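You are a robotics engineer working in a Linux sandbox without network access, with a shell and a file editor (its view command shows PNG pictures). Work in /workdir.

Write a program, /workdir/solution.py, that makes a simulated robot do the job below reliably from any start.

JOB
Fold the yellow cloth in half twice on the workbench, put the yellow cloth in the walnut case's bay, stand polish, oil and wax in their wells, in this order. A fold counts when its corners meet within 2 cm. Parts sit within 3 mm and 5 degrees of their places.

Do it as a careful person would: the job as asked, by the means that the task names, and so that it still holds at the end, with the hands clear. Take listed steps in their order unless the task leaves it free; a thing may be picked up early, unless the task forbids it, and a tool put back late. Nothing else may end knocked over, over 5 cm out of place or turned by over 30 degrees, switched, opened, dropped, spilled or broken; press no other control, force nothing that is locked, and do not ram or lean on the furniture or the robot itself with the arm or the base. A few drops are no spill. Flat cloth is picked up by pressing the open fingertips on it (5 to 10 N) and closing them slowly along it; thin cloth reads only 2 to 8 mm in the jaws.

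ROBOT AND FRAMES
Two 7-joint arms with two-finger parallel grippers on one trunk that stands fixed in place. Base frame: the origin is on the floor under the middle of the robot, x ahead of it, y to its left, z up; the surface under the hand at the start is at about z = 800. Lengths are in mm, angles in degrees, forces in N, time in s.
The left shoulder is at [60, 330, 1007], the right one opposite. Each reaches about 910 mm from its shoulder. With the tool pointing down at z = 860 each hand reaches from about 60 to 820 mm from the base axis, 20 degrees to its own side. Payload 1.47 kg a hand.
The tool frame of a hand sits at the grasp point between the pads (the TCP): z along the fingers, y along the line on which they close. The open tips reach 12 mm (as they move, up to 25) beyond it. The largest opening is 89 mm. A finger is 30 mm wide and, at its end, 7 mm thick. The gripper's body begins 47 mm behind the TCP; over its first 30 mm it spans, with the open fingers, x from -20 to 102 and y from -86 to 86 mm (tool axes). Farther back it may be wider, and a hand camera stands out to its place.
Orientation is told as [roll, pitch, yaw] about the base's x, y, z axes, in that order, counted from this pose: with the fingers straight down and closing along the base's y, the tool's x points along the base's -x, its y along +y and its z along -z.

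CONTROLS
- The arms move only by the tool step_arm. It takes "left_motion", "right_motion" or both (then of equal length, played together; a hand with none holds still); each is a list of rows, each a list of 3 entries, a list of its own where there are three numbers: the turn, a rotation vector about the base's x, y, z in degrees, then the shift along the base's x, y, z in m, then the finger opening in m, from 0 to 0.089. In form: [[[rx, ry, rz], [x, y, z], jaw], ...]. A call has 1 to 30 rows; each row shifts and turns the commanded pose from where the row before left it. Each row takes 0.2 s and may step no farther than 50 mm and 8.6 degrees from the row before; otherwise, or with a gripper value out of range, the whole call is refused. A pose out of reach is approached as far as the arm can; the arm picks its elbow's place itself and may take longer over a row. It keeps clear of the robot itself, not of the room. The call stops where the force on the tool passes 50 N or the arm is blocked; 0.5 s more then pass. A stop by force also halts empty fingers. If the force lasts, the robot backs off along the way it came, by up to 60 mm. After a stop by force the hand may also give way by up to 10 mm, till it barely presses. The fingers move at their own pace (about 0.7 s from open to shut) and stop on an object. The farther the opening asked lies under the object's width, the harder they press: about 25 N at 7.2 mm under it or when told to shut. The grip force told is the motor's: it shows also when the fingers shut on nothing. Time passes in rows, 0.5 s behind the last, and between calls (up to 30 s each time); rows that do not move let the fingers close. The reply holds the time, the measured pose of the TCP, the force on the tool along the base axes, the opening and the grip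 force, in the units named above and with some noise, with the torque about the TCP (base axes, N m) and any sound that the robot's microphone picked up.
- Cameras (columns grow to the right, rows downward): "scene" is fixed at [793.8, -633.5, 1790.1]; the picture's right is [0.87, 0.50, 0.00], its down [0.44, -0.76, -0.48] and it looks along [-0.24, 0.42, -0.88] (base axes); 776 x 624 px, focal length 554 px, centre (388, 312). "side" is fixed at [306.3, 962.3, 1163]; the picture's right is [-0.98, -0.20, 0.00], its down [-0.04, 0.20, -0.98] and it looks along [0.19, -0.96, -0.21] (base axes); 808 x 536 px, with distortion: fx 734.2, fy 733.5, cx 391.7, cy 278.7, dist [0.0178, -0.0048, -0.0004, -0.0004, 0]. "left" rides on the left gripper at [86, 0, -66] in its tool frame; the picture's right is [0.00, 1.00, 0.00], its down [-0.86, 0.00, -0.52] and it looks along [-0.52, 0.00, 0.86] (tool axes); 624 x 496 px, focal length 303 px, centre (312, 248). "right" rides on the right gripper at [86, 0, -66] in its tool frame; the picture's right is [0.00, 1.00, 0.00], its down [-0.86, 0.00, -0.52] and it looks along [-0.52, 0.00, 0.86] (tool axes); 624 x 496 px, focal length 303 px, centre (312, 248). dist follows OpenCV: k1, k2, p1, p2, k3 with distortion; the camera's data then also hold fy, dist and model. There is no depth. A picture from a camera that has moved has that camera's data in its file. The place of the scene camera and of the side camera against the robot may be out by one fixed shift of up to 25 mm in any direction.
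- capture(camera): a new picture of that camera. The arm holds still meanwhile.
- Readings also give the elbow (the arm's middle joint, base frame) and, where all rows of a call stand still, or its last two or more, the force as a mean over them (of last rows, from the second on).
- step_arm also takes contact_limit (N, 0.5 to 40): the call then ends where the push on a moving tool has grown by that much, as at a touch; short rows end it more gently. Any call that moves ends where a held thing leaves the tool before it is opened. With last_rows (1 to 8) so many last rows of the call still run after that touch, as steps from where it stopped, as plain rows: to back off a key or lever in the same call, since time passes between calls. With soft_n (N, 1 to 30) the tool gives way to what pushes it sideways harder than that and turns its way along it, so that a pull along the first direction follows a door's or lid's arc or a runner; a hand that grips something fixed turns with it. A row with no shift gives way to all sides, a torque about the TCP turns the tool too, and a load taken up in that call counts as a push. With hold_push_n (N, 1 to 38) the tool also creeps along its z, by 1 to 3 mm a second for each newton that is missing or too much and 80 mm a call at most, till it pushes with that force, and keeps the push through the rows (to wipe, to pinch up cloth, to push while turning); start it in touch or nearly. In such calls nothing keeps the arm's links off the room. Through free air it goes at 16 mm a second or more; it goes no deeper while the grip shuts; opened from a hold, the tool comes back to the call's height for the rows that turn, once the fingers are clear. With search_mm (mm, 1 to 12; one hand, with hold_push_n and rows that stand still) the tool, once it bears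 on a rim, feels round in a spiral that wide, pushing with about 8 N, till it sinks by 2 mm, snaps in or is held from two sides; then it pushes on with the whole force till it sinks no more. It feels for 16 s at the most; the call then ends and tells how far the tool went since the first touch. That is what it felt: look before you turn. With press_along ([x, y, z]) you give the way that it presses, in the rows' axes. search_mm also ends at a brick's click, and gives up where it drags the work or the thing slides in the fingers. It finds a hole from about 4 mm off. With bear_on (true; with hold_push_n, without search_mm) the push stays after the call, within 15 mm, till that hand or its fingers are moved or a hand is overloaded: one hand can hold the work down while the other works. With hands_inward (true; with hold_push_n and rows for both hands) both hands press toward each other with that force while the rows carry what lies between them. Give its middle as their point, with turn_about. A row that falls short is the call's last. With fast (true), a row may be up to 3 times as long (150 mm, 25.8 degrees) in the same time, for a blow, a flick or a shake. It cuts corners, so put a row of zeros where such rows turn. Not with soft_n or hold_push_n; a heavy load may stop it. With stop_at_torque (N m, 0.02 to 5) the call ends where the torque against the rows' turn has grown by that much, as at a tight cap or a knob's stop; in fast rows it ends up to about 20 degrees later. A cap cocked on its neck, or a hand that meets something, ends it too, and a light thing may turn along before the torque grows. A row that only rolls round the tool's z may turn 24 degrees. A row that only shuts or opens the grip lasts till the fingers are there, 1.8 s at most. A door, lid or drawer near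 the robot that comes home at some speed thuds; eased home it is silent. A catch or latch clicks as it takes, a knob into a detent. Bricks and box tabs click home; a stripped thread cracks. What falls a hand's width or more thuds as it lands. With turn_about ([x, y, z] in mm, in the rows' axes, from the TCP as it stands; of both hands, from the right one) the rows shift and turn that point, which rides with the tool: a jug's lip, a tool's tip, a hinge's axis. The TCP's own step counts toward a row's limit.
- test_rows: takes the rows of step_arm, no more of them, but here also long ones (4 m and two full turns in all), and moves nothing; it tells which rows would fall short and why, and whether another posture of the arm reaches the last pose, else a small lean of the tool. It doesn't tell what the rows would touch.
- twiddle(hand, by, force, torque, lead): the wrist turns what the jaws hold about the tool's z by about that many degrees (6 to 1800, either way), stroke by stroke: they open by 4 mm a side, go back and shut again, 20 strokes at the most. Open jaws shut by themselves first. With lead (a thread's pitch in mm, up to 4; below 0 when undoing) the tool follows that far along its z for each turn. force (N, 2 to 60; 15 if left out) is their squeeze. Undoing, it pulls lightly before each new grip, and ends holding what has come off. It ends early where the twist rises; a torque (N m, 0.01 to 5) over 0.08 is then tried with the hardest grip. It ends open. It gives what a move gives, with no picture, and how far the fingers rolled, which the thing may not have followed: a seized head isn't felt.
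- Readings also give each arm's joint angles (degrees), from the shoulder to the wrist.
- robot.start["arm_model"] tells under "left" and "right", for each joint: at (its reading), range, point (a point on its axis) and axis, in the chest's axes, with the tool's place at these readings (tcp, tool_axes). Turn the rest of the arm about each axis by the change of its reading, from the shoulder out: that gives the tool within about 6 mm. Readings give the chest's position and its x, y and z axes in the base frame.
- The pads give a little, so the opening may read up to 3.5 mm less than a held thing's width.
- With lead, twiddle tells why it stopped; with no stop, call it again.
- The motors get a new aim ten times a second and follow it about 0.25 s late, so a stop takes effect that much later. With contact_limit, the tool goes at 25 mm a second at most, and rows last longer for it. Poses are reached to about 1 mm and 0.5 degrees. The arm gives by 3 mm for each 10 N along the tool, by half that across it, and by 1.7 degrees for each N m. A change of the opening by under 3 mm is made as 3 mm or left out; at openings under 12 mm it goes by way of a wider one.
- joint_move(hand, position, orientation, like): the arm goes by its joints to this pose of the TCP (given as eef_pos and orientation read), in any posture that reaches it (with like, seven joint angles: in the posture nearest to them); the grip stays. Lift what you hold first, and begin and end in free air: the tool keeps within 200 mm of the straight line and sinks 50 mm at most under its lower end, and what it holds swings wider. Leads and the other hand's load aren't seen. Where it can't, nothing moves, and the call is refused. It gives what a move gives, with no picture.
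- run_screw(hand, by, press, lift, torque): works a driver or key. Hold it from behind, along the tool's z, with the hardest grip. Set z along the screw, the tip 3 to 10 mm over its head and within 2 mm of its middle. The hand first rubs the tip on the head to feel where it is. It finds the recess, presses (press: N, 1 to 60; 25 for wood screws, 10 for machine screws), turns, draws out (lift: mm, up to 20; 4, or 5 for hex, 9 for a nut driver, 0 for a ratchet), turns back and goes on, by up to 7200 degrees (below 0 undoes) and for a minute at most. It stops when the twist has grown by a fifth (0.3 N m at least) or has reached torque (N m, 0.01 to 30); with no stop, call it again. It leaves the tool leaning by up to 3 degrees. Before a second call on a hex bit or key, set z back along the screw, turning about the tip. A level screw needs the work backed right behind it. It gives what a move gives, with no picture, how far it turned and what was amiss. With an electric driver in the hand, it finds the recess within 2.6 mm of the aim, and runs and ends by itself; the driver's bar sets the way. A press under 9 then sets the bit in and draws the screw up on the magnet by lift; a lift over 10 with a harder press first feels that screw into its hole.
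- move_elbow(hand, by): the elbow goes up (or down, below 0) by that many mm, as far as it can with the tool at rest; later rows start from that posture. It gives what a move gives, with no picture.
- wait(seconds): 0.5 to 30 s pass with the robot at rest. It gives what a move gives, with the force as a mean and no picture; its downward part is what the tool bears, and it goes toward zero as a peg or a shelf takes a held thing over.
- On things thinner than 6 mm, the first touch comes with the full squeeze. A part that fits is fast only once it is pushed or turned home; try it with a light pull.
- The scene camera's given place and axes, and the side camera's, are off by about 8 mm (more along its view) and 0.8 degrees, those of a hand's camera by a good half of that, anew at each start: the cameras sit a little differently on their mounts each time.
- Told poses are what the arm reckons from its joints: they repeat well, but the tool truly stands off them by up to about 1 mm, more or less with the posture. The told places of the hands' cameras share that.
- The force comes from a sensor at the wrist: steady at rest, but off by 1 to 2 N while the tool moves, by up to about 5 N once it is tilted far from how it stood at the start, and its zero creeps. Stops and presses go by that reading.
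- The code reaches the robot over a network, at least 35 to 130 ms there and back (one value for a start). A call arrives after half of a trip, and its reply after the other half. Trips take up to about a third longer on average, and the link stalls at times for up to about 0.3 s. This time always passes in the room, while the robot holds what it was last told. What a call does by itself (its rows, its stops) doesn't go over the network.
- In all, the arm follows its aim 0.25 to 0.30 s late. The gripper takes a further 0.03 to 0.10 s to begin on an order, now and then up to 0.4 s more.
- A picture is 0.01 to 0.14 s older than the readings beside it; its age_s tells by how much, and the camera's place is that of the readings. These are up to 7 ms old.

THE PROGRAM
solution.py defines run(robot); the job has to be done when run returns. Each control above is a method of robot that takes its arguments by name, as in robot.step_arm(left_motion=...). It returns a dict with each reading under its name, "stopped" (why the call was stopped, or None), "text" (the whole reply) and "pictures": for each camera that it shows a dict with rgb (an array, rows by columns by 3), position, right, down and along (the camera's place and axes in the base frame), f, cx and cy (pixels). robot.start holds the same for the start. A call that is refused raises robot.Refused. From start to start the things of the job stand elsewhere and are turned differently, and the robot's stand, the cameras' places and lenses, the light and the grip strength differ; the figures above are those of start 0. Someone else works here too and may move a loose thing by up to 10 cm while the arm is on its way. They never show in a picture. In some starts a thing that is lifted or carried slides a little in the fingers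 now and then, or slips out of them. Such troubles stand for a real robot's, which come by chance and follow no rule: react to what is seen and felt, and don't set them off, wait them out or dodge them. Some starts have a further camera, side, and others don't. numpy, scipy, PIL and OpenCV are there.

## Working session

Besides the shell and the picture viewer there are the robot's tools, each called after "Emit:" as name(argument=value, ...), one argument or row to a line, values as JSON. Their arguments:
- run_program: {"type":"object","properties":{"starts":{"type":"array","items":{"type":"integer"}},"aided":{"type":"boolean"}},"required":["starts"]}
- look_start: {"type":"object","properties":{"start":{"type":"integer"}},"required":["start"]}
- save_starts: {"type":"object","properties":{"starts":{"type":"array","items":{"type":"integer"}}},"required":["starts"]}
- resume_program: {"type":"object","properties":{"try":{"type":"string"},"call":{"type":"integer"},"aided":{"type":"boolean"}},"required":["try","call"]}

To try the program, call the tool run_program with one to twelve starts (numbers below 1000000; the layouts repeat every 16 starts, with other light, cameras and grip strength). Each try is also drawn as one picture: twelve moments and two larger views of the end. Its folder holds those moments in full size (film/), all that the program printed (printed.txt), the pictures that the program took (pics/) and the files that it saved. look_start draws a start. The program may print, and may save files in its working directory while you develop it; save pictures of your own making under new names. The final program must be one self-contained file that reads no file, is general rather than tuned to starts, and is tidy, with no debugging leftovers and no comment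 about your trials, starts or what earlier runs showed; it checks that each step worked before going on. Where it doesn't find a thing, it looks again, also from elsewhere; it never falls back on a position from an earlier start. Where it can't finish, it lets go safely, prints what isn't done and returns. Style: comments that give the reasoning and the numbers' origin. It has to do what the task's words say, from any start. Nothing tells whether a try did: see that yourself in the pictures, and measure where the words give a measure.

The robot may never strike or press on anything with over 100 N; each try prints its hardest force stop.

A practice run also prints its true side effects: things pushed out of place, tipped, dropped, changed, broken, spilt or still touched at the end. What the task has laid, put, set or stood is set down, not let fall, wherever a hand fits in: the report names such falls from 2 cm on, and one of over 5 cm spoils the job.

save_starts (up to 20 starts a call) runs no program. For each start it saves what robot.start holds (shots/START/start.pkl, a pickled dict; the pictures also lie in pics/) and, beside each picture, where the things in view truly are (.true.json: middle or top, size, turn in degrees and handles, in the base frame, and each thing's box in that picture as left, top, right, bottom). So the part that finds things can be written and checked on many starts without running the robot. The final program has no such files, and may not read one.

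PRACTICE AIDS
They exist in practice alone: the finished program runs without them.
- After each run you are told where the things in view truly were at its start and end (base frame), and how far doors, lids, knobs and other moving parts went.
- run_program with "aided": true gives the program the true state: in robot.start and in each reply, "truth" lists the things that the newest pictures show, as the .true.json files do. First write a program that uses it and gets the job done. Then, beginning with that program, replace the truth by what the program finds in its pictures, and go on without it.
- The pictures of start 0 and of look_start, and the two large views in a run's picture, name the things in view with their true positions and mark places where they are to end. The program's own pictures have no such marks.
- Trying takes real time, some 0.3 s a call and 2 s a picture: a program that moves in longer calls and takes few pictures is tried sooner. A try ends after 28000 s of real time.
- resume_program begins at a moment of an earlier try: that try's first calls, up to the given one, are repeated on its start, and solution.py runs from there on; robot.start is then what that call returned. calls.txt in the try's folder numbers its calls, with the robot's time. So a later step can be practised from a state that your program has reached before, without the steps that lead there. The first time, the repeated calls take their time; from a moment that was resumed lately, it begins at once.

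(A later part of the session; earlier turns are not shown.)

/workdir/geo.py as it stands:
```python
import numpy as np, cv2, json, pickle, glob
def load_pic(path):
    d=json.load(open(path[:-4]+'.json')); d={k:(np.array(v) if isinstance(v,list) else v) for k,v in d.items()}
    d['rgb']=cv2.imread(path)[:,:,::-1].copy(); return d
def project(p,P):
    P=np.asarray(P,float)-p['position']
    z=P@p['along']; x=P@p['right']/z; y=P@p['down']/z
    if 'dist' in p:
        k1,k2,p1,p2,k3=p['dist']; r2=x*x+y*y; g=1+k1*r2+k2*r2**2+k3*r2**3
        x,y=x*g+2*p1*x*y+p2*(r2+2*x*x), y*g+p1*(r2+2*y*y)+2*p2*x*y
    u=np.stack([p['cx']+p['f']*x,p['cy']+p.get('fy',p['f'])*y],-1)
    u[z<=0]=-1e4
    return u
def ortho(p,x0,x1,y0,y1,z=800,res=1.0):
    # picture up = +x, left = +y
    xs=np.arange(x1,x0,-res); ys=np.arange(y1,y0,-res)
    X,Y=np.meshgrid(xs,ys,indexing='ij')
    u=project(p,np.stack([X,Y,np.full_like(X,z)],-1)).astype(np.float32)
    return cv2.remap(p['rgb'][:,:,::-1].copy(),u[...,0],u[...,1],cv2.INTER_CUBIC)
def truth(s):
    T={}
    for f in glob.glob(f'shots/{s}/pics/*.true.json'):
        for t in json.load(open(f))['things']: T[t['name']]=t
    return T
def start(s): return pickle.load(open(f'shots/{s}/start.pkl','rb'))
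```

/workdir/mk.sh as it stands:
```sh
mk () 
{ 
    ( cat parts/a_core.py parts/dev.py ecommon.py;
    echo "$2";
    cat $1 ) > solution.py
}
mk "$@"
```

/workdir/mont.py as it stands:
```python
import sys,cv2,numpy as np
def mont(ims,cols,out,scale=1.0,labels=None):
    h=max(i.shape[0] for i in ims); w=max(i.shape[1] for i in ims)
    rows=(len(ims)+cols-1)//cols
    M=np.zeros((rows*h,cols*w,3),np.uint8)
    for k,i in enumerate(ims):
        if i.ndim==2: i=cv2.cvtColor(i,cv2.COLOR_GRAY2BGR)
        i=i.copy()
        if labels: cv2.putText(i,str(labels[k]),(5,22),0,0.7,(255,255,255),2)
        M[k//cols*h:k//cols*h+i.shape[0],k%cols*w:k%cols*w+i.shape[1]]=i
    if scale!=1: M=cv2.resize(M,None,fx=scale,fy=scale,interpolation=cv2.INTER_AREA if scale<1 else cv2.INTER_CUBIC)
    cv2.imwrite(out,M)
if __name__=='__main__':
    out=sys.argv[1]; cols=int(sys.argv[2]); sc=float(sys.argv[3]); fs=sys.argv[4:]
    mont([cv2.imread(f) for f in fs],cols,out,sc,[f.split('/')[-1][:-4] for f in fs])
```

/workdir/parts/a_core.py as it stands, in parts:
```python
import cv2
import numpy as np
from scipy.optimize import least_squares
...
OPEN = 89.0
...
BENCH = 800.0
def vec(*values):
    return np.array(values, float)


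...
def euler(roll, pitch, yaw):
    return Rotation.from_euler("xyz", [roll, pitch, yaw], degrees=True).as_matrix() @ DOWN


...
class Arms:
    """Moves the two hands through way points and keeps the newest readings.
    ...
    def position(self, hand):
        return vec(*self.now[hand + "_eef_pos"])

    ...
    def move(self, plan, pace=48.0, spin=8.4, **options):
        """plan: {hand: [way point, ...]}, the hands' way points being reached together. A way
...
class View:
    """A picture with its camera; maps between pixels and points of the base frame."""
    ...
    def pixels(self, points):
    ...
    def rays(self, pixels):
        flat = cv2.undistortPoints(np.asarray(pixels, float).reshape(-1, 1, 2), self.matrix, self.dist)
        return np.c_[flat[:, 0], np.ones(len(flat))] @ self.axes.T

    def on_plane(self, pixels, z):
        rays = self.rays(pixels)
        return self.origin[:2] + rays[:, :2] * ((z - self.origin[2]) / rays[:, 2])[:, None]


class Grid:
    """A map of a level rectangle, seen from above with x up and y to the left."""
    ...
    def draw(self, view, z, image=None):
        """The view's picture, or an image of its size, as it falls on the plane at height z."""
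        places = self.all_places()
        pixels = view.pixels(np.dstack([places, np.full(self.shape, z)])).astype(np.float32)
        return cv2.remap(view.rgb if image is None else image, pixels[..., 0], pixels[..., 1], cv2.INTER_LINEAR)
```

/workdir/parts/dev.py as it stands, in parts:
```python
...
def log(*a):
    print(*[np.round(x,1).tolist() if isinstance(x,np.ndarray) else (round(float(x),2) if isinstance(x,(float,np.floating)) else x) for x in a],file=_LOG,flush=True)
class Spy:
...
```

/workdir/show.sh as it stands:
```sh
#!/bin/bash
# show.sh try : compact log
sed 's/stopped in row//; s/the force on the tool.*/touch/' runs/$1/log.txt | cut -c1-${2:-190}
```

View /workdir/v/a.png

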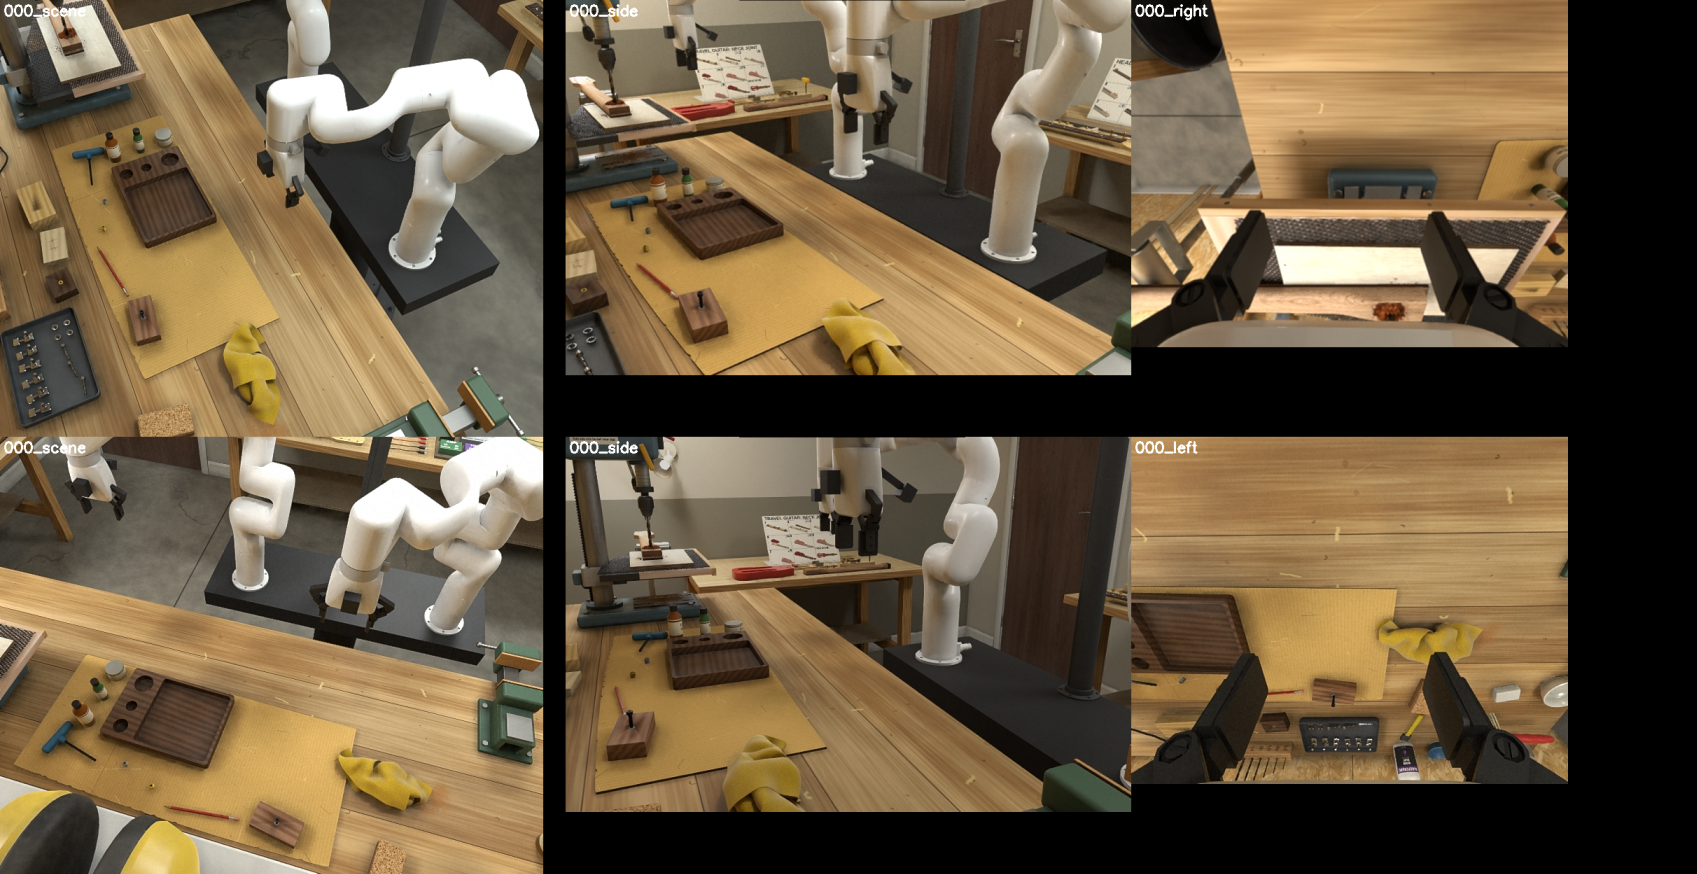

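```bash
cd /workdir; cat > e13.py <<'EOF'
def eye(target,distance,yaw,pitch):
    axes=euler(0,pitch,yaw)
    sight=axes@vec(-np.sin(np.radians(17)),0,np.cos(np.radians(17)))
    return dict(p=target-sight*distance-axes@vec(86,0,-66),yaw=yaw,pitch=pitch,roll=0,jaw=OPEN)
def run(robot):
    robot=Spy(robot); g=Arms(robot); T=robot.T
    p=g.position('right')
    g.move({'right':[dict(p=vec(min(p[0],330),p[1],1100)),dict(p=vec(330,-330,1100),yaw=270)]})
    t=vec(500,150,800)
    for dist,yaw,pitch in ((400,0,10),(330,90,35),(330,270,0),(550,180,17)):
        g.move({'left':[eye(t,dist,yaw,pitch)]}); robot.capture(camera='left')
    c=vec(*T['walnut case']['centre']); w=vec(c[0],c[1]-100,830)
    g.move({'left':[dict(p=vec(350,400,1100),pitch=0)]})
    for tt,dist,yaw,pitch in ((vec(c[0],c[1],830),380,180,17),(w,280,90,35),(w,280,270,0),(w-vec(0,45,0),260,270,17),(w-vec(0,45,0),260,180,17)):
        g.move({'right':[eye(tt,dist,yaw,pitch)]}); robot.capture(camera='right')
    import pickle; pickle.dump(T,open('T.pkl','wb'))
EOF
./mk.sh e13.py ""
```

```text
(no output)
```

Emit:
run_program(
  starts=[4,9,16,21,28,35],
  aided=true,
)

```text
start 4: the program ran to its end; ended at 41 s after 21 calls; force stops 0; side effects: none; picture: runs/015_start4/film.png
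truly, at the start (base frame, mm): yellow cloth middle [609.0, 487.0, 821.0], its own corners [[653.0, 499.0, 801.0], [613.0, 612.0, 801.0], [661.0, 513.0, 827.0], [551.0, 401.0, 801.0]], 21% lying open; workbench top [510.0, 170.0, 802.0], turned -90.0 degrees; walnut case's bay top [617.0, -36.0, 812.0], turned -89.0 degrees; walnut case middle [618.0, -76.0, 818.0], turned -89.0 degrees; guitar polish bottle middle [695.0, -270.0, 854.0], turned -85.0 degrees; fretboard oil bottle middle [620.0, -271.0, 846.0], turned -82.0 degrees; fret wax tin middle [545.0, -273.0, 822.0], turned -89.0 degrees; drill chuck middle [700.0, -600.0, 1132.0], turned to -0.2 degrees (shut 0.0, open 360.0); plywood board middle [678.0, -601.0, 977.0], turned -90.0 degrees; grip mat middle [685.0, -615.0, 972.0], its own corners [[552.0, -410.0, 972.0], [552.0, -811.0, 972.0], [760.0, -823.0, 972.0], [850.0, -410.0, 972.0]], 100% lying open; drill press table middle [695.0, -606.0, 954.0], slid to 0.0 (shut 0.0, open 40.0); drill quill middle [700.0, -600.0, 1240.0], slid to 48.6 (shut 0.0, open 60.0); guitar neck middle [702.0, -863.0, 996.0], turned -90.0 degrees; cardboard sheet middle [677.0, 5.0, 802.0], turned -88.0 degrees; black neck bolt middle [784.0, 267.0, 840.0], turned -97.0 degrees
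truly, at the end (base frame, mm): yellow cloth middle [609.0, 487.0, 821.0], its own corners [[653.0, 499.0, 801.0], [613.0, 612.0, 801.0], [661.0, 513.0, 827.0], [551.0, 401.0, 801.0]], 21% lying open; workbench top [510.0, 170.0, 802.0], turned -90.0 degrees; walnut case's bay top [617.0, -36.0, 812.0], turned -89.0 degrees; walnut case middle [618.0, -76.0, 818.0], turned -89.0 degrees; guitar polish bottle middle [695.0, -270.0, 854.0], turned -85.0 degrees; fretboard oil bottle middle [620.0, -271.0, 846.0], turned -82.0 degrees; fret wax tin middle [545.0, -273.0, 822.0], turned -89.0 degrees; long hex key middle [771.0, -259.0, 814.0], turned -11.0 degrees; steel threaded insert middle [767.0, -123.0, 810.0], turned -69.0 degrees; cardboard sheet middle [677.0, 5.0, 802.0], turned -88.0 degrees; brass threaded insert middle [795.0, -38.0, 810.0], turned -69.0 degrees; plywood board middle [678.0, -601.0, 977.0], turned -90.0 degrees; grip mat middle [685.0, -615.0, 972.0], its own corners [[552.0, -410.0, 972.0], [552.0, -811.0, 972.0], [760.0, -823.0, 972.0], [850.0, -410.0, 972.0]], 100% lying open; drill press table middle [695.0, -606.0, 954.0], slid to 0.0 (shut 0.0, open 40.0); pine block middle [935.0, -180.0, 817.0], turned -85.0 degrees; drill chuck middle [700.0, -600.0, 1132.0], turned to -0.2 degrees (shut 0.0, open 360.0)
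truly, parts that move: drill chuck turns from 0 (shut) to 360 (open) degrees: -0.2 at the start, -0.2 to -0.2 on the way, -0.2 at the end; drill press table slides from 0 (shut) to 40 (open) mm: 0 at the start, 0 to 0 on the way, 0 at the end; drill quill slides from 0 (shut) to 60 (open) mm: 48.6 at the start, 48.6 to 48.6 on the way, 48.6 at the end

start 9: the program ran to its end; ended at 38 s after 21 calls; force stops 0; side effects: none; picture: runs/015_start9/film.png
truly, at the start (base frame, mm): yellow cloth middle [680.0, 196.0, 823.0], its own corners [[731.0, 216.0, 801.0], [656.0, 312.0, 801.0], [735.0, 246.0, 824.0], [640.0, 72.0, 805.0]], 21% lying open; workbench top [560.0, -130.0, 802.0], turned -90.0 degrees; walnut case's bay top [659.0, -322.0, 812.0], turned -92.0 degrees; walnut case middle [657.0, -362.0, 818.0], turned -92.0 degrees; guitar polish bottle middle [724.0, -559.0, 854.0], turned -88.0 degrees; fretboard oil bottle middle [649.0, -557.0, 846.0], turned -85.0 degrees; fret wax tin middle [574.0, -555.0, 822.0], turned -92.0 degrees
truly, at the end (base frame, mm): yellow cloth middle [680.0, 196.0, 823.0], its own corners [[731.0, 216.0, 801.0], [656.0, 312.0, 801.0], [735.0, 246.0, 824.0], [640.0, 72.0, 805.0]], 21% lying open; workbench top [560.0, -130.0, 802.0], turned -90.0 degrees; walnut case's bay top [659.0, -322.0, 812.0], turned -92.0 degrees; walnut case middle [657.0, -362.0, 818.0], turned -92.0 degrees; guitar polish bottle middle [724.0, -559.0, 854.0], turned -88.0 degrees; fretboard oil bottle middle [649.0, -557.0, 846.0], turned -85.0 degrees; fret wax tin middle [574.0, -555.0, 822.0], turned -92.0 degrees; vise jaw middle [308.0, 480.0, 858.0], slid to 80.0 (shut 0.0, open 90.0); long hex key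 middle [800.0, -552.0, 814.0], turned -14.0 degrees; steel threaded insert middle [804.0, -417.0, 810.0], turned -72.0 degrees; vise handle middle [221.0, 480.0, 840.0], turned to 7200.0 degrees (shut 0.0, open 8100.0); cardboard sheet middle [721.0, -284.0, 802.0], turned -91.0 degrees; brass threaded insert middle [836.0, -333.0, 810.0], turned -72.0 degrees; plywood board middle [728.0, -901.0, 977.0], turned -91.0 degrees; grip mat middle [735.0, -915.0, 972.0], its own corners [[602.0, -710.0, 972.0], [602.0, -1111.0, 972.0], [810.0, -1124.0, 972.0], [900.0, -710.0, 972.0]], 100% lying open; drill press table middle [745.0, -907.0, 954.0], slid to 0.0 (shut 0.0, open 40.0)
truly, parts that move: vise jaw slides from 0 (shut) to 90 (open) mm: 80 at the start, 80 to 80 on the way, 80 at the end; vise handle turns from 0 (shut) to 8100 (open) degrees: 7200 at the start, 7200 to 7200 on the way, 7200 at the end; drill press table slides from 0 (shut) to 40 (open) mm: 0 at the start, 0 to 0 on the way, 0 at the end

start 16: the program ran to its end; ended at 38 s after 21 calls; force stops 0; side effects: none; picture: runs/015_start16/film.png
truly, at the start (base frame, mm): yellow cloth middle [577.0, 200.0, 822.0], its own corners [[623.0, 234.0, 801.0], [542.0, 296.0, 801.0], [626.0, 258.0, 815.0], [552.0, 113.0, 805.0]], 21% lying open; workbench top [460.0, -80.0, 802.0], turned -90.0 degrees; walnut case's bay top [559.0, -274.0, 812.0], turned -92.0 degrees; walnut case middle [558.0, -314.0, 818.0], turned -92.0 degrees; guitar polish bottle middle [623.0, -512.0, 854.0], turned -89.0 degrees; fretboard oil bottle middle [548.0, -509.0, 846.0], turned -86.0 degrees; fret wax tin middle [473.0, -506.0, 822.0], turned -92.0 degrees; black neck bolt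 middle [743.0, 19.0, 840.0], turned -100.0 degrees; mahogany trial block middle [743.0, 19.0, 818.0], turned -100.0 degrees; cardboard sheet middle [622.0, -236.0, 802.0], turned -92.0 degrees; pencil middle [762.0, -152.0, 808.0], turned -84.0 degrees; plywood board middle [628.0, -851.0, 977.0], turned -90.0 degrees; drill chuck middle [650.0, -850.0, 1132.0], turned to -0.2 degrees (shut 0.0, open 360.0); grip mat middle [635.0, -865.0, 972.0], its own corners [[502.0, -660.0, 972.0], [502.0, -1061.0, 972.0], [710.0, -1073.0, 972.0], [800.0, -660.0, 972.0]], 100% lying open
truly, at the end (base frame, mm): yellow cloth middle [577.0, 200.0, 822.0], its own corners [[623.0, 234.0, 801.0], [542.0, 296.0, 801.0], [626.0, 258.0, 815.0], [552.0, 113.0, 805.0]], 21% lying open; workbench top [460.0, -80.0, 802.0], turned -90.0 degrees; walnut case's bay top [559.0, -274.0, 812.0], turned -92.0 degrees; walnut case middle [558.0, -314.0, 818.0], turned -92.0 degrees; guitar polish bottle middle [623.0, -512.0, 854.0], turned -89.0 degrees; fretboard oil bottle middle [548.0, -509.0, 846.0], turned -86.0 degrees; fret wax tin middle [473.0, -506.0, 822.0], turned -92.0 degrees; long hex key middle [699.0, -505.0, 814.0], turned -14.0 degrees; steel threaded insert middle [704.0, -370.0, 810.0], turned -72.0 degrees; vise jaw middle [208.0, 530.0, 858.0], slid to 80.0 (shut 0.0, open 90.0); cardboard sheet middle [622.0, -236.0, 802.0], turned -92.0 degrees; brass threaded insert middle [737.0, -286.0, 810.0], turned -72.0 degrees; vise handle middle [121.0, 530.0, 840.0], turned to 7200.0 degrees (shut 0.0, open 8100.0); plywood board middle [628.0, -851.0, 977.0], turned -90.0 degrees; grip mat middle [635.0, -865.0, 972.0], its own corners [[502.0, -660.0, 972.0], [502.0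, -1061.0, 972.0], [710.0, -1073.0, 972.0], [800.0, -660.0, 972.0]], 100% lying open; finishing oil bottle middle [620.0, 620.0, 874.0], turned -80.0 degrees
truly, parts that move: drill chuck turns from 0 (shut) to 360 (open) degrees: -0.2 at the start, -0.2 to -0.2 on the way, -0.2 at the end; right bench drawer slides from 0 (shut) to 340 (open) mm: 0 at the start, 0 to 0 on the way, 0 at the end; vise jaw slides from 0 (shut) to 90 (open) mm: 80 at the start, 80 to 80 on the way, 80 at the end; vise handle turns from 0 (shut) to 8100 (open) degrees: 7200 at the start, 7200 to 7200 on the way, 7200 at the end; drill press table slides from 0 (shut) to 40 (open) mm: 0 at the start, 0 to 0 on the way, 0 at the end

start 21: the program ran to its end; ended at 40 s after 21 calls; force stops 0; side effects: none; picture: runs/015_start21/film.png
truly, at the start (base frame, mm): yellow cloth middle [669.0, 200.0, 817.0], its own corners [[698.0, 209.0, 801.0], [650.0, 285.0, 801.0], [712.0, 264.0, 805.0], [630.0, 132.0, 811.0]], 22% lying open; workbench top [510.0, -130.0, 802.0], turned -90.0 degrees; walnut case's bay top [622.0, -310.0, 812.0], turned -91.0 degrees; walnut case middle [621.0, -350.0, 818.0], turned -91.0 degrees; guitar polish bottle middle [692.0, -546.0, 854.0], turned -87.0 degrees; fretboard oil bottle middle [617.0, -545.0, 846.0], turned -84.0 degrees; fret wax tin middle [542.0, -545.0, 822.0], turned -91.0 degrees; right bench drawer middle [471.0, -480.0, 678.0], slid to 0.0 (shut 0.0, open 340.0); cardboard sheet middle [683.0, -271.0, 802.0], turned -90.0 degrees; long hex key middle [769.0, -538.0, 814.0], turned -13.0 degrees
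truly, at the end (base frame, mm): yellow cloth middle [669.0, 200.0, 817.0], its own corners [[698.0, 209.0, 801.0], [650.0, 285.0, 801.0], [712.0, 264.0, 805.0], [630.0, 132.0, 811.0]], 22% lying open; workbench top [510.0, -130.0, 802.0], turned -90.0 degrees; walnut case's bay top [622.0, -310.0, 812.0], turned -91.0 degrees; walnut case middle [621.0, -350.0, 818.0], turned -91.0 degrees; guitar polish bottle middle [692.0, -546.0, 854.0], turned -87.0 degrees; fretboard oil bottle middle [617.0, -545.0, 846.0], turned -84.0 degrees; fret wax tin middle [542.0, -545.0, 822.0], turned -91.0 degrees; vise jaw middle [258.0, 480.0, 858.0], slid to 80.0 (shut 0.0, open 90.0); long hex key middle [769.0, -538.0, 814.0], turned -13.0 degrees; steel threaded insert middle [769.0, -402.0, 810.0], turned -71.0 degrees; cardboard sheet middle [683.0, -271.0, 802.0], turned -90.0 degrees; vise handle middle [171.0, 480.0, 840.0], turned to 7200.0 degrees (shut 0.0, open 8100.0); right bench drawer middle [471.0, -480.0, 678.0], slid to 0.0 (shut 0.0, open 340.0); brass threaded insert middle [800.0, -317.0, 810.0], turned -71.0 degrees; oil bottle cap middle [670.0, 570.0, 943.0], turned -80.0 degrees; pine block middle [935.0, -480.0, 817.0], turned -85.0 degrees
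truly, parts that move: right bench drawer slides from 0 (shut) to 340 (open) mm: 0 at the start, 0 to 0 on the way, 0 at the end; left bench drawer slides from 0 (shut) to 340 (open) mm: 0 at the start, 0 to 0 on the way, 0 at the end; vise jaw slides from 0 (shut) to 90 (open) mm: 80 at the start, 80 to 80 on the way, 80 at the end; vise handle turns from 0 (shut) to 8100 (open) degrees: 7200 at the start, 7200 to 7200 on the way, 7200 at the end; drill press table slides from 0 (shut) to 40 (open) mm: 0 at the start, 0 to 0 on the way, 0 at the end

start 28: the program ran to its end; ended at 43 s after 21 calls; force stops 0; side effects: none; picture: runs/015_start28/film.png
truly, at the start (base frame, mm): yellow cloth middle [585.0, 186.0, 826.0], its own corners [[636.0, 189.0, 801.0], [589.0, 273.0, 801.0], [632.0, 197.0, 840.0], [557.0, 75.0, 805.0]], 20% lying open; workbench top [460.0, -130.0, 802.0], turned -90.0 degrees; walnut case's bay top [570.0, -317.0, 812.0], turned -91.0 degrees; walnut case middle [570.0, -357.0, 818.0], turned -91.0 degrees; guitar polish bottle middle [641.0, -553.0, 854.0], turned -87.0 degrees; fretboard oil bottle middle [566.0, -552.0, 846.0], turned -84.0 degrees; fret wax tin middle [491.0, -551.0, 822.0], turned -91.0 degrees; cardboard sheet middle [632.0, -278.0, 802.0], turned -90.0 degrees; steel threaded insert middle [717.0, -409.0, 810.0], turned -71.0 degrees; right bench drawer middle [422.0, -480.0, 678.0], slid to 0.0 (shut 0.0, open 340.0); brass threaded insert middle [748.0, -324.0, 810.0], turned -71.0 degrees
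truly, at the end (base frame, mm): yellow cloth middle [585.0, 186.0, 826.0], its own corners [[636.0, 189.0, 801.0], [589.0, 273.0, 801.0], [632.0, 197.0, 840.0], [557.0, 75.0, 805.0]], 20% lying open; workbench top [460.0, -130.0, 802.0], turned -90.0 degrees; walnut case's bay top [570.0, -317.0, 812.0], turned -91.0 degrees; walnut case middle [570.0, -357.0, 818.0], turned -91.0 degrees; guitar polish bottle middle [641.0, -553.0, 854.0], turned -87.0 degrees; fretboard oil bottle middle [566.0, -552.0, 846.0], turned -84.0 degrees; fret wax tin middle [491.0, -551.0, 822.0], turned -91.0 degrees; long hex key middle [717.0, -545.0, 814.0], turned -13.0 degrees; vise jaw middle [208.0, 480.0, 858.0], slid to 80.0 (shut 0.0, open 90.0); steel threaded insert middle [717.0, -409.0, 810.0], turned -71.0 degrees; cardboard sheet middle [632.0, -278.0, 802.0], turned -90.0 degrees; right bench drawer middle [422.0, -480.0, 678.0], slid to 0.0 (shut 0.0, open 340.0); oil bottle cap middle [620.0, 570.0, 943.0], turned -80.0 degrees; brass threaded insert middle [748.0, -324.0, 810.0], turned -71.0 degrees; vise handle middle [121.0, 480.0, 840.0], turned to 7200.0 degrees (shut 0.0, open 8100.0); finishing oil bottle middle [620.0, 570.0, 874.0], turned -80.0 degrees
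truly, parts that move: right bench drawer slides from 0 (shut) to 340 (open) mm: 0 at the start, 0 to 0 on the way, 0 at the end; vise jaw slides from 0 (shut) to 90 (open) mm: 80 at the start, 80 to 80 on the way, 80 at the end; left bench drawer slides from 0 (shut) to 340 (open) mm: 0 at the start, 0 to 0 on the way, 0 at the end; vise handle turns from 0 (shut) to 8100 (open) degrees: 7200 at the start, 7200 to 7200 on the way, 7200 at the end; drill press table slides from 0 (shut) to 40 (open) mm: 0 at the start, 0 to 0 on the way, 0 at the end

start 35: the program ran to its end; ended at 39 s after 21 calls; force stops 0; side effects: none; picture: runs/015_start35/film.png
truly, at the start (base frame, mm): yellow cloth middle [605.0, 319.0, 820.0], its own corners [[644.0, 340.0, 801.0], [573.0, 413.0, 801.0], [623.0, 360.0, 827.0], [622.0, 197.0, 804.0]], 23% lying open; workbench top [460.0, 20.0, 802.0], turned -90.0 degrees; walnut case's bay top [579.0, -184.0, 812.0], turned -90.0 degrees; walnut case middle [579.0, -224.0, 818.0], turned -90.0 degrees; guitar polish bottle middle [653.0, -419.0, 854.0], turned -86.0 degrees; fretboard oil bottle middle [578.0, -420.0, 846.0], turned -83.0 degrees; fret wax tin middle [503.0, -420.0, 822.0], turned -90.0 degrees; black neck bolt middle [750.0, 117.0, 840.0], turned -98.0 degrees; plywood board middle [628.0, -751.0, 977.0], turned -91.0 degrees; grip mat middle [635.0, -765.0, 972.0], its own corners [[502.0, -560.0, 972.0], [502.0, -961.0, 972.0], [710.0, -974.0, 972.0], [800.0, -560.0, 972.0]], 100% lying open; drill chuck middle [650.0, -750.0, 1132.0], turned to -0.2 degrees (shut 0.0, open 360.0); mahogany trial block middle [750.0, 117.0, 818.0], turned -98.0 degrees; cardboard sheet middle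 [639.0, -144.0, 802.0], turned -89.0 degrees; drill press table middle [645.0, -756.0, 954.0], slid to 0.0 (shut 0.0, open 40.0); drill quill middle [650.0, -750.0, 1240.0], slid to 48.6 (shut 0.0, open 60.0); pencil middle [776.0, -53.0, 808.0], turned -82.0 degrees
truly, at the end (base frame, mm): yellow cloth middle [605.0, 319.0, 820.0], its own corners [[644.0, 340.0, 801.0], [573.0, 413.0, 801.0], [623.0, 360.0, 827.0], [622.0, 197.0, 804.0]], 23% lying open; workbench top [460.0, 20.0, 802.0], turned -90.0 degrees; walnut case's bay top [579.0, -184.0, 812.0], turned -90.0 degrees; walnut case middle [579.0, -224.0, 818.0], turned -90.0 degrees; guitar polish bottle middle [653.0, -419.0, 854.0], turned -86.0 degrees; fretboard oil bottle middle [578.0, -420.0, 846.0], turned -83.0 degrees; fret wax tin middle [503.0, -420.0, 822.0], turned -90.0 degrees; long hex key middle [729.0, -410.0, 814.0], turned -12.0 degrees; steel threaded insert middle [727.0, -274.0, 810.0], turned -70.0 degrees; cardboard sheet middle [639.0, -144.0, 802.0], turned -89.0 degrees; brass threaded insert middle [757.0, -188.0, 810.0], turned -70.0 degrees; vise jaw middle [208.0, 630.0, 858.0], slid to 80.0 (shut 0.0, open 90.0); plywood board middle [628.0, -751.0, 977.0], turned -91.0 degrees; grip mat middle [635.0, -765.0, 972.0], its own corners [[502.0, -560.0, 972.0], [502.0, -961.0, 972.0], [710.0, -974.0, 972.0], [800.0, -560.0, 972.0]], 100% lying open; drill press table middle [645.0, -756.0, 954.0], slid to 0.0 (shut 0.0, open 40.0); pine block middle [885.0, -330.0, 817.0], turned -85.0 degrees
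truly, parts that move: drill chuck turns from 0 (shut) to 360 (open) degrees: -0.2 at the start, -0.2 to -0.2 on the way, -0.2 at the end; drill press table slides from 0 (shut) to 40 (open) mm: 0 at the start, 0 to 0 on the way, 0 at the end; drill quill slides from 0 (shut) to 60 (open) mm: 48.6 at the start, 48.6 to 48.6 on the way, 48.6 at the end; right bench drawer slides from 0 (shut) to 340 (open) mm: 0 at the start, 0 to 0 on the way, 0 at the end; vise jaw slides from 0 (shut) to 90 (open) mm: 80 at the start, 80 to 80 on the way, 80 at the end; vise handle turns from 0 (shut) to 8100 (open) degrees: 7200 at the start, 7200 to 7200 on the way, 7200 at the end
```

```bash
cd /workdir; ./show.sh 015_start4 150 | grep -v cap; ./show.sh 015_start9 150 | grep -v cap; python3 mont.py v/a.png 5 0.6 $(ls runs/015_start4/pics/*.png | tail -9)
```

```text
#1 t=6.7(11s) r[329.8, -389.4, 1099.9] [0, 0, -139] F[-0.2, -0.2, -0.1] w88.8 g0| 
#2 t=8.5(4s) r[329.6, -328.9, 1100.1] [0, 0, -90] F[-0.1, 0.1, -0.2] w88.8 g0| 
#3 t=10.0(3s) l[524.3, 149.7, 1118.2] [0, 10, 0] F[-0.1, 0.1, 0.5] w88.8 g0| 
#5 t=13.2(5s) l[499.7, 284.3, 1010.5] [0, 35, 90] F[0.2, 0.0, 0.3] w88.8 g0| 
#7 t=18.4(8s) l[499.9, 161.2, 1050.3] [0, 0, -90] F[0.3, 0.1, 0.0] w88.8 g0| 
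#9 t=21.3(5s) l[438.5, 150.2, 1261.8] [0, 17, -180] F[1.2, -0.4, -0.4] w88.8 g0| 
#11 t=24.3(5s) l[351.2, 400.1, 1101.3] [0, 0, -180] F[-0.1, -0.2, 0.3] w88.8 g0| 
#12 t=27.1(6s) r[556.4, -75.3, 1123.1] [0, 17, 180] F[-0.1, 0.4, 0.5] w88.8 g0| 
#14 t=30.6(6s) r[619.0, -55.1, 992.6] [-8, 31, 86] F[-0.2, 0.0, -0.3] w88.8 g0| 
#16 t=36.9(10s) r[618.2, -180.1, 1030.9] [0, 0, -90] F[-0.6, -0.1, 0.1] w88.8 g0| 
#18 t=38.3(3s) r[618.2, -284.1, 1001.0] [0, 17, -90] F[-0.6, -0.6, 0.1] w88.8 g0| 
#20 t=41.3(5s) r[555.6, -220.3, 1001.8] [0, 17, 180] F[-0.1, 0.1, -0.4] w88.8 g0| 
#1 t=6.7(12s) r[319.7, -374.2, 1099.8] [0, 0, -123] F[0.2, 0.1, 0.1] w88.8 g0| 
#2 t=8.1(4s) r[331.4, -330.3, 1100.2] [0, 0, -90] F[0.3, -0.2, 0.0] w88.8 g0| 
#3 t=9.5(3s) l[524.2, 150.4, 1117.7] [0, 10, 0] F[-0.1, -0.2, 0.4] w88.8 g0| 
#5 t=12.6(5s) l[500.6, 284.9, 1010.6] [0, 35, 90] F[0.1, -1.2, 0.0] w88.8 g0| 
#7 t=17.6(8s) l[500.5, 161.5, 1050.0] [0, 0, -90] F[0.2, 0.0, -0.1] w88.8 g0| 
#9 t=20.5(5s) l[437.5, 151.0, 1262.3] [0, 17, 180] F[0.8, -0.4, -0.5] w88.8 g0| 
#11 t=22.6(4s) l[350.7, 400.1, 1100.4] [0, 0, 180] F[0.6, -0.6, -0.3] w88.8 g0| 
#12 t=25.5(5s) r[595.2, -362.4, 1122.4] [0, 17, -180] F[0.0, 0.3, 0.5] w88.8 g0| 
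#14 t=28.5(5s) r[658.0, -343.4, 992.9] [0, 35, 90] F[0.1, -0.1, -0.1] w88.8 g0| 
#16 t=33.6(9s) r[657.3, -467.1, 1032.9] [0, 0, -90] F[-0.3, -0.1, -0.1] w88.8 g0| 
#18 t=35.2(3s) r[657.8, -570.9, 1002.9] [3, 16, -89] F[0.0, -0.1, -0.3] w88.8 g0| 
#20 t=38.3(5s) r[595.4, -508.7, 1002.7] [0, 17, 180] F[0.0, -0.1, -0.2] w88.8 g0| 
```

View /workdir/v/a.png

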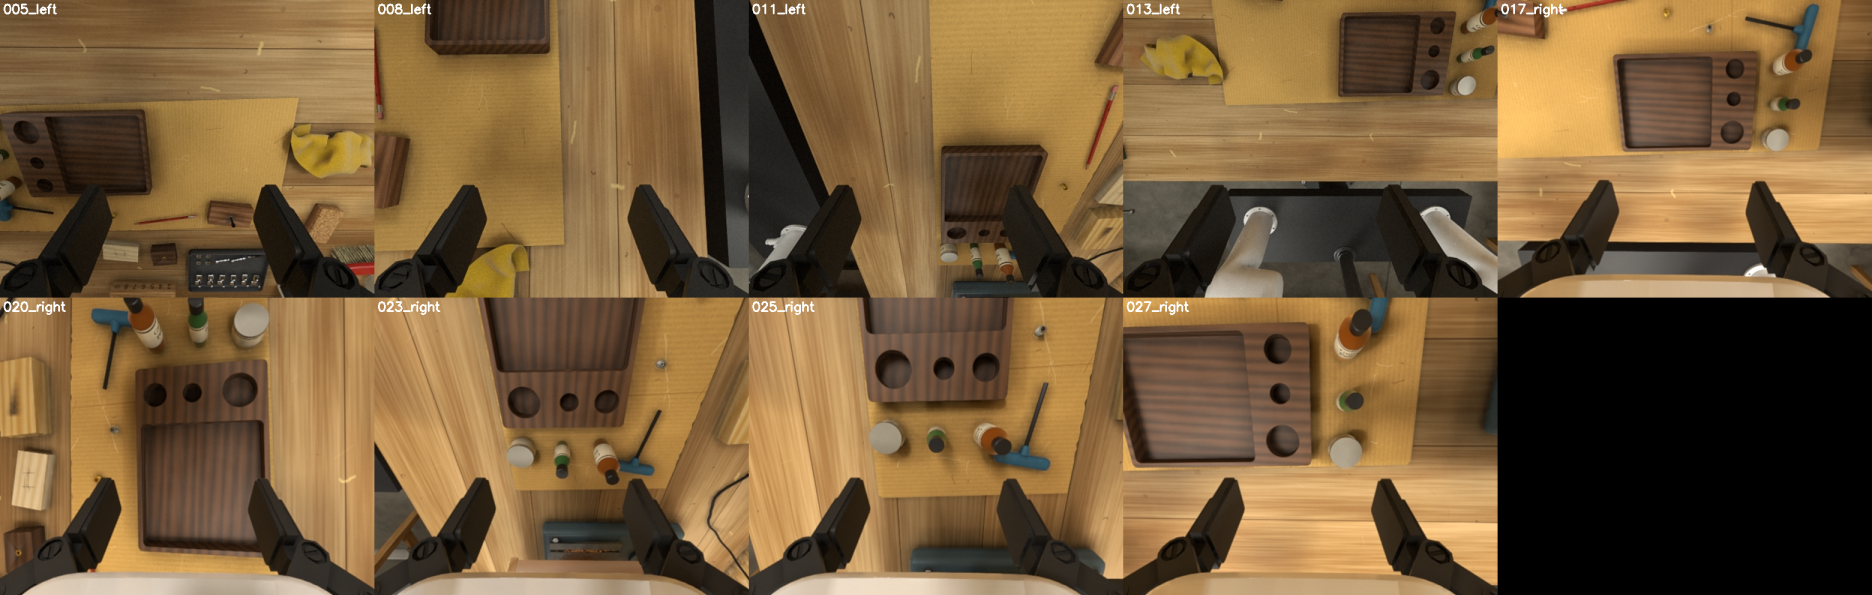

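```bash
cd /workdir; python3 - <<'EOF'
import geo,numpy as np
from scipy.spatial.transform import Rotation as R
for s in range(16):
    st=geo.start(s); out=[]
    for h in ('left','right'):
        p=st['pictures'][h]; A=R.from_euler('xyz',st[h+'_orientation'],degrees=True).as_matrix()@np.diag([-1,1,-1.])
        out.append((np.round((p['position']-np.array(st[h+'_eef_pos']))@A).tolist(),np.round(np.array(p['along'])@A,2).tolist(),round(p['f']),p['rgb'].shape[:2],'dist' in p))
    print(s,out)
EOF
cat > parts/b_calib.py <<'EOF'


def grain(grid, view, z):
    """The fine pattern of a view on the plane z, with light and exposure evened out, and where
    on the grid that pattern is valid."""
    grey = np.log(view.rgb.mean(2, dtype=np.float32) + 8)
    valid = grid.draw(view, z, (~view.hidden()).astype(np.float32)) > 0.99
    drawn = grid.draw(view, z, grey)
    pattern = cv2.GaussianBlur(drawn, (0, 0), 1.0) - cv2.GaussianBlur(drawn, (0, 0), 6.0)
    return pattern, cv2.erode(valid.astype(np.uint8), np.ones((31, 31)))


def matches(grid, a, b, half=13, reach=22):
    """Places on the grid of specks that two patterns share, as (n, 2, 2). A speck counts only
    if it fits well and nowhere else nearby, which drops wood grain and cardboard ribs."""
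    both = a[1] & b[1]
    both[:half + reach] = both[-half - reach:] = both[:, :half + reach] = both[:, -half - reach:] = 0
    specks = cv2.goodFeaturesToTrack(np.clip(a[0], -0.08, 0.08), 150, 0.01, 12, mask=both, blockSize=9)
    found = []
    for x, y in np.reshape([] if specks is None else specks, (-1, 2)).astype(int):
        far = half + reach
        score = cv2.matchTemplate(b[0][y - far:y + far + 1, x - far:x + far + 1],
                                  a[0][y - half:y + half + 1, x - half:x + half + 1], cv2.TM_CCOEFF_NORMED)
        _, best, _, (i, j) = cv2.minMaxLoc(score)
        if best < 0.75 or not (0 < i < 2 * reach and 0 < j < 2 * reach):
            continue
        near = score[j - 1:j + 2, i - 1:i + 2].astype(float)
        cv2.circle(score, (i, j), 5, -1, -1)
        if score.max() < best - 0.08:
            slope = vec(near[1, 2] - near[1, 0], near[2, 1] - near[0, 1]) / 2
            cross = (near[2, 2] + near[0, 0] - near[0, 2] - near[2, 0]) / 4
            bend = np.array([[near[1, 2] + near[1, 0] - 2 * best, cross], [cross, near[2, 1] + near[0, 1] - 2 * best]])
            peak = np.clip(-np.linalg.pinv(bend) @ slope, -1, 1)
            found.append([[x, y], vec(x + i - reach, y + j - reach) + peak])
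    return grid.places(np.reshape(found, (-1, 2, 2)))


def mount_correction(pictures, centre):
    """Shift and turn (camera axes) that make a hand camera's pictures from several poses agree.
    The two rays to one speck have to meet, and mostly do so at the bench's height."""
    grid, correction = Grid(centre, 300), np.zeros(6)
    for _ in range(2):
        views = [View(picture, correction) for picture in pictures]
        patterns = [grain(grid, view, BENCH + 2) for view in views]
        pairs = []
        for i, j in itertools.combinations(range(len(views)), 2):
            places = matches(grid, patterns[i], patterns[j])
            if len(places):
                points = np.dstack([places, np.full(places.shape[:2], BENCH + 2)])
                pairs.append((i, j, views[i].pixels(points[:, 0]), views[j].pixels(points[:, 1])))

        def misfit(trial):
            moved = [View(picture, trial) for picture in pictures]
            # The mount is said to be off by about 5 mm and half a degree.
            terms = [trial[:3] / 8, trial[3:] / 0.8]
            for i, j, first, second in pairs:
                a, b = moved[i].rays(first), moved[j].rays(second)
                normal, base = np.cross(a, b), moved[j].origin - moved[i].origin
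                size = np.linalg.norm(normal, axis=1)
                height = moved[i].origin[2] + a[:, 2] * np.sum(np.cross(base, b) * normal, 1) / size ** 2
                terms += [normal @ base / size / 0.5, (height - BENCH - 2) / 6]
            return np.concatenate(terms)

        correction = least_squares(misfit, correction, loss="soft_l1", x_scale=[5, 5, 5, 0.5, 0.5, 0.5]).x
        correction = least_squares(misfit, correction, loss="cauchy", x_scale=[5, 5, 5, 0.5, 0.5, 0.5]).x
    r = misfit(correction); print([len(p[2]) for p in pairs], np.round(correction, 2), np.round(np.percentile(abs(r), [50, 75]), 2))
    return correction
EOF
python3 - <<'EOF'
s=open('/workdir/parts/a_core.py').read()
s=s.replace("import cv2\n","import itertools\nimport re\n\nimport cv2\n",1)
s=s.replace('''    def on_plane(self''','''    def hidden(self):
        """The pixels that a hand's own open fingers and body cover: what is dark and joined to
        the picture's lower rim, and the lowest rows."""
        rows = len(self.rgb)
        dark = (cv2.GaussianBlur(self.rgb, (0, 0), 1.5).max(2) < 0.42 * np.percentile(self.rgb.max(2), 80))
        dark[:rows // 2] = False
        dark[int(0.88 * rows):] = True
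        _, labels = cv2.connectedComponents(dark.astype(np.uint8))
        return cv2.dilate((labels == labels[-1, 0]).astype(np.uint8), np.ones((5, 5))) > 0

    def on_plane(self''')
open('/workdir/parts/a_core.py','w').write(s)
EOF
cat > t2.py <<'EOF'
import geo,glob,pickle,time,sys
exec(open('parts/a_core.py').read()+open('parts/b_calib.py').read())
C={}
for d in sorted(glob.glob('runs/015_*')):
    T=pickle.load(open(d+'/T.pkl','rb')); c=T['walnut case']['centre']
    for h,cen,n in (('left',(500,150),4),('right',(c[0],c[1]-80),5)):
        fs=sorted(glob.glob(d+'/pics/*%s.png'%h))[-n:]; t=time.time(); print(d[5:],h,end=' ')
        C[d,h]=mount_correction([geo.load_pic(f) for f in fs],cen)
print(time.time()-t); pickle.dump(C,open('v/calib.pkl','wb'))
EOF
python3 t2.py
```

```text
0 [([86.0, -1.0, -66.0], [-0.52, -0.0, 0.86], 303, (496, 624), False), ([86.0, 1.0, -67.0], [-0.52, -0.0, 0.86], 303, (496, 624), False)]
1 [([87.0, 1.0, -66.0], [-0.52, -0.0, 0.85], 303, (496, 624), False), ([86.0, -1.0, -67.0], [-0.52, 0.0, 0.86], 303, (496, 624), False)]
2 [([86.0, -1.0, -66.0], [-0.52, 0.0, 0.86], 303, (496, 624), False), ([87.0, 1.0, -67.0], [-0.52, -0.0, 0.86], 303, (496, 624), False)]
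3 [([87.0, 1.0, -66.0], [-0.52, -0.0, 0.86], 303, (496, 624), False), ([86.0, -1.0, -67.0], [-0.52, 0.0, 0.86], 303, (496, 624), False)]
4 [([87.0, -1.0, -66.0], [-0.52, -0.0, 0.86], 303, (496, 624), False), ([85.0, 1.0, -65.0], [-0.52, 0.0, 0.86], 303, (496, 624), False)]
5 [([86.0, -1.0, -66.0], [-0.52, 0.0, 0.86], 303, (496, 624), False), ([87.0, 1.0, -66.0], [-0.52, -0.0, 0.86], 303, (496, 624), False)]
6 [([87.0, -1.0, -66.0], [-0.52, -0.0, 0.86], 303, (496, 624), False), ([85.0, 0.0, -67.0], [-0.52, -0.0, 0.86], 303, (496, 624), False)]
7 [([86.0, -1.0, -66.0], [-0.52, -0.0, 0.86], 303, (496, 624), False), ([86.0, 1.0, -66.0], [-0.52, -0.0, 0.86], 303, (496, 624), False)]
8 [([86.0, 0.0, -66.0], [-0.52, -0.0, 0.86], 303, (496, 624), False), ([87.0, -0.0, -67.0], [-0.52, 0.0, 0.86], 303, (496, 624), False)]
9 [([87.0, -0.0, -66.0], [-0.52, -0.0, 0.86], 303, (496, 624), False), ([86.0, 1.0, -67.0], [-0.52, 0.0, 0.86], 303, (496, 624), False)]
10 [([86.0, -1.0, -66.0], [-0.52, -0.0, 0.86], 303, (496, 624), False), ([86.0, 1.0, -67.0], [-0.52, -0.0, 0.86], 303, (496, 624), False)]
11 [([86.0, -1.0, -66.0], [-0.52, -0.0, 0.86], 303, (496, 624), False), ([86.0, 0.0, -66.0], [-0.52, 0.0, 0.86], 303, (496, 624), False)]
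12 [([87.0, 1.0, -66.0], [-0.52, -0.0, 0.86], 303, (496, 624), False), ([87.0, -1.0, -67.0], [-0.52, 0.0, 0.86], 303, (496, 624), False)]
13 [([86.0, 1.0, -66.0], [-0.52, -0.0, 0.86], 303, (496, 624), False), ([87.0, -0.0, -67.0], [-0.52, 0.0, 0.86], 303, (496, 624), False)]
14 [([87.0, -1.0, -66.0], [-0.52, -0.0, 0.86], 303, (496, 624), False), ([86.0, 1.0, -66.0], [-0.52, -0.0, 0.86], 303, (496, 624), False)]
15 [([87.0, 0.0, -66.0], [-0.52, 0.0, 0.86], 303, (496, 624), False), ([86.0, -1.0, -66.0], [-0.52, 0.0, 0.86], 303, (496, 624), False)]
015_start16 left [70, 77, 84, 91, 64, 70] [ 2.31  0.33 -1.15  0.52 -0.14  0.14] [1.04 2.14]
015_start16 right [81, 83, 56, 49, 104, 54, 54, 64, 48, 111] [-4.63  0.59  5.98 -0.22  0.16  0.16] [1.2 3.9]
015_start21 left [74, 79, 91, 95, 64, 75] [-3.59  1.45 -1.41  0.12 -0.51 -0.22] [0.46 1.17]
015_start21 right [77, 82, 63, 62, 96, 50, 51, 66, 54, 110] [-3.62  2.2  -4.21  0.05  0.31  0.45] [1.12 4.16]
015_start28 left [79, 81, 89, 107, 72, 58] [ -2.78  -1.83 -11.06  -0.39  -0.06   0.04] [0.73 1.92]
015_start28 right [77, 81, 65, 56, 104, 49, 44, 62, 55, 110] [ 3.84 -0.4  -4.83 -0.55 -0.6   0.06] [1.14 4.21]
015_start35 left [54, 45, 60, 61, 56, 38] [-9.83  0.28 -7.74  0.21  0.15 -0.51] [0.64 1.48]
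015_start35 right [81, 88, 59, 57, 101, 51, 51, 72, 63, 120] [-4.33  0.91 10.93  0.35  0.24  1.11] [1.33 4.21]
015_start4 left [42, 33, 44, 61, 39, 35] [ 1.13  0.62 -1.09 -0.39  0.41  1.07] [0.62 1.24]
015_start4 right [78, 80, 65, 56, 108, 58, 46, 66, 58, 113] [  3.38   4.08 -13.6    0.37  -0.44  -0.55] [2.26 4.31]
015_start9 left [58, 63, 62, 78, 49, 48] [ 3.86 -0.13 -5.01  0.02 -0.3   0.07] [0.63 2.19]
015_start9 right [74, 86, 55, 61, 110, 50, 48, 59, 52, 112] [ 3.04  0.29 -0.63 -0.2  -0.08 -0.39] [1.14 4.41]
1.427987813949585
```

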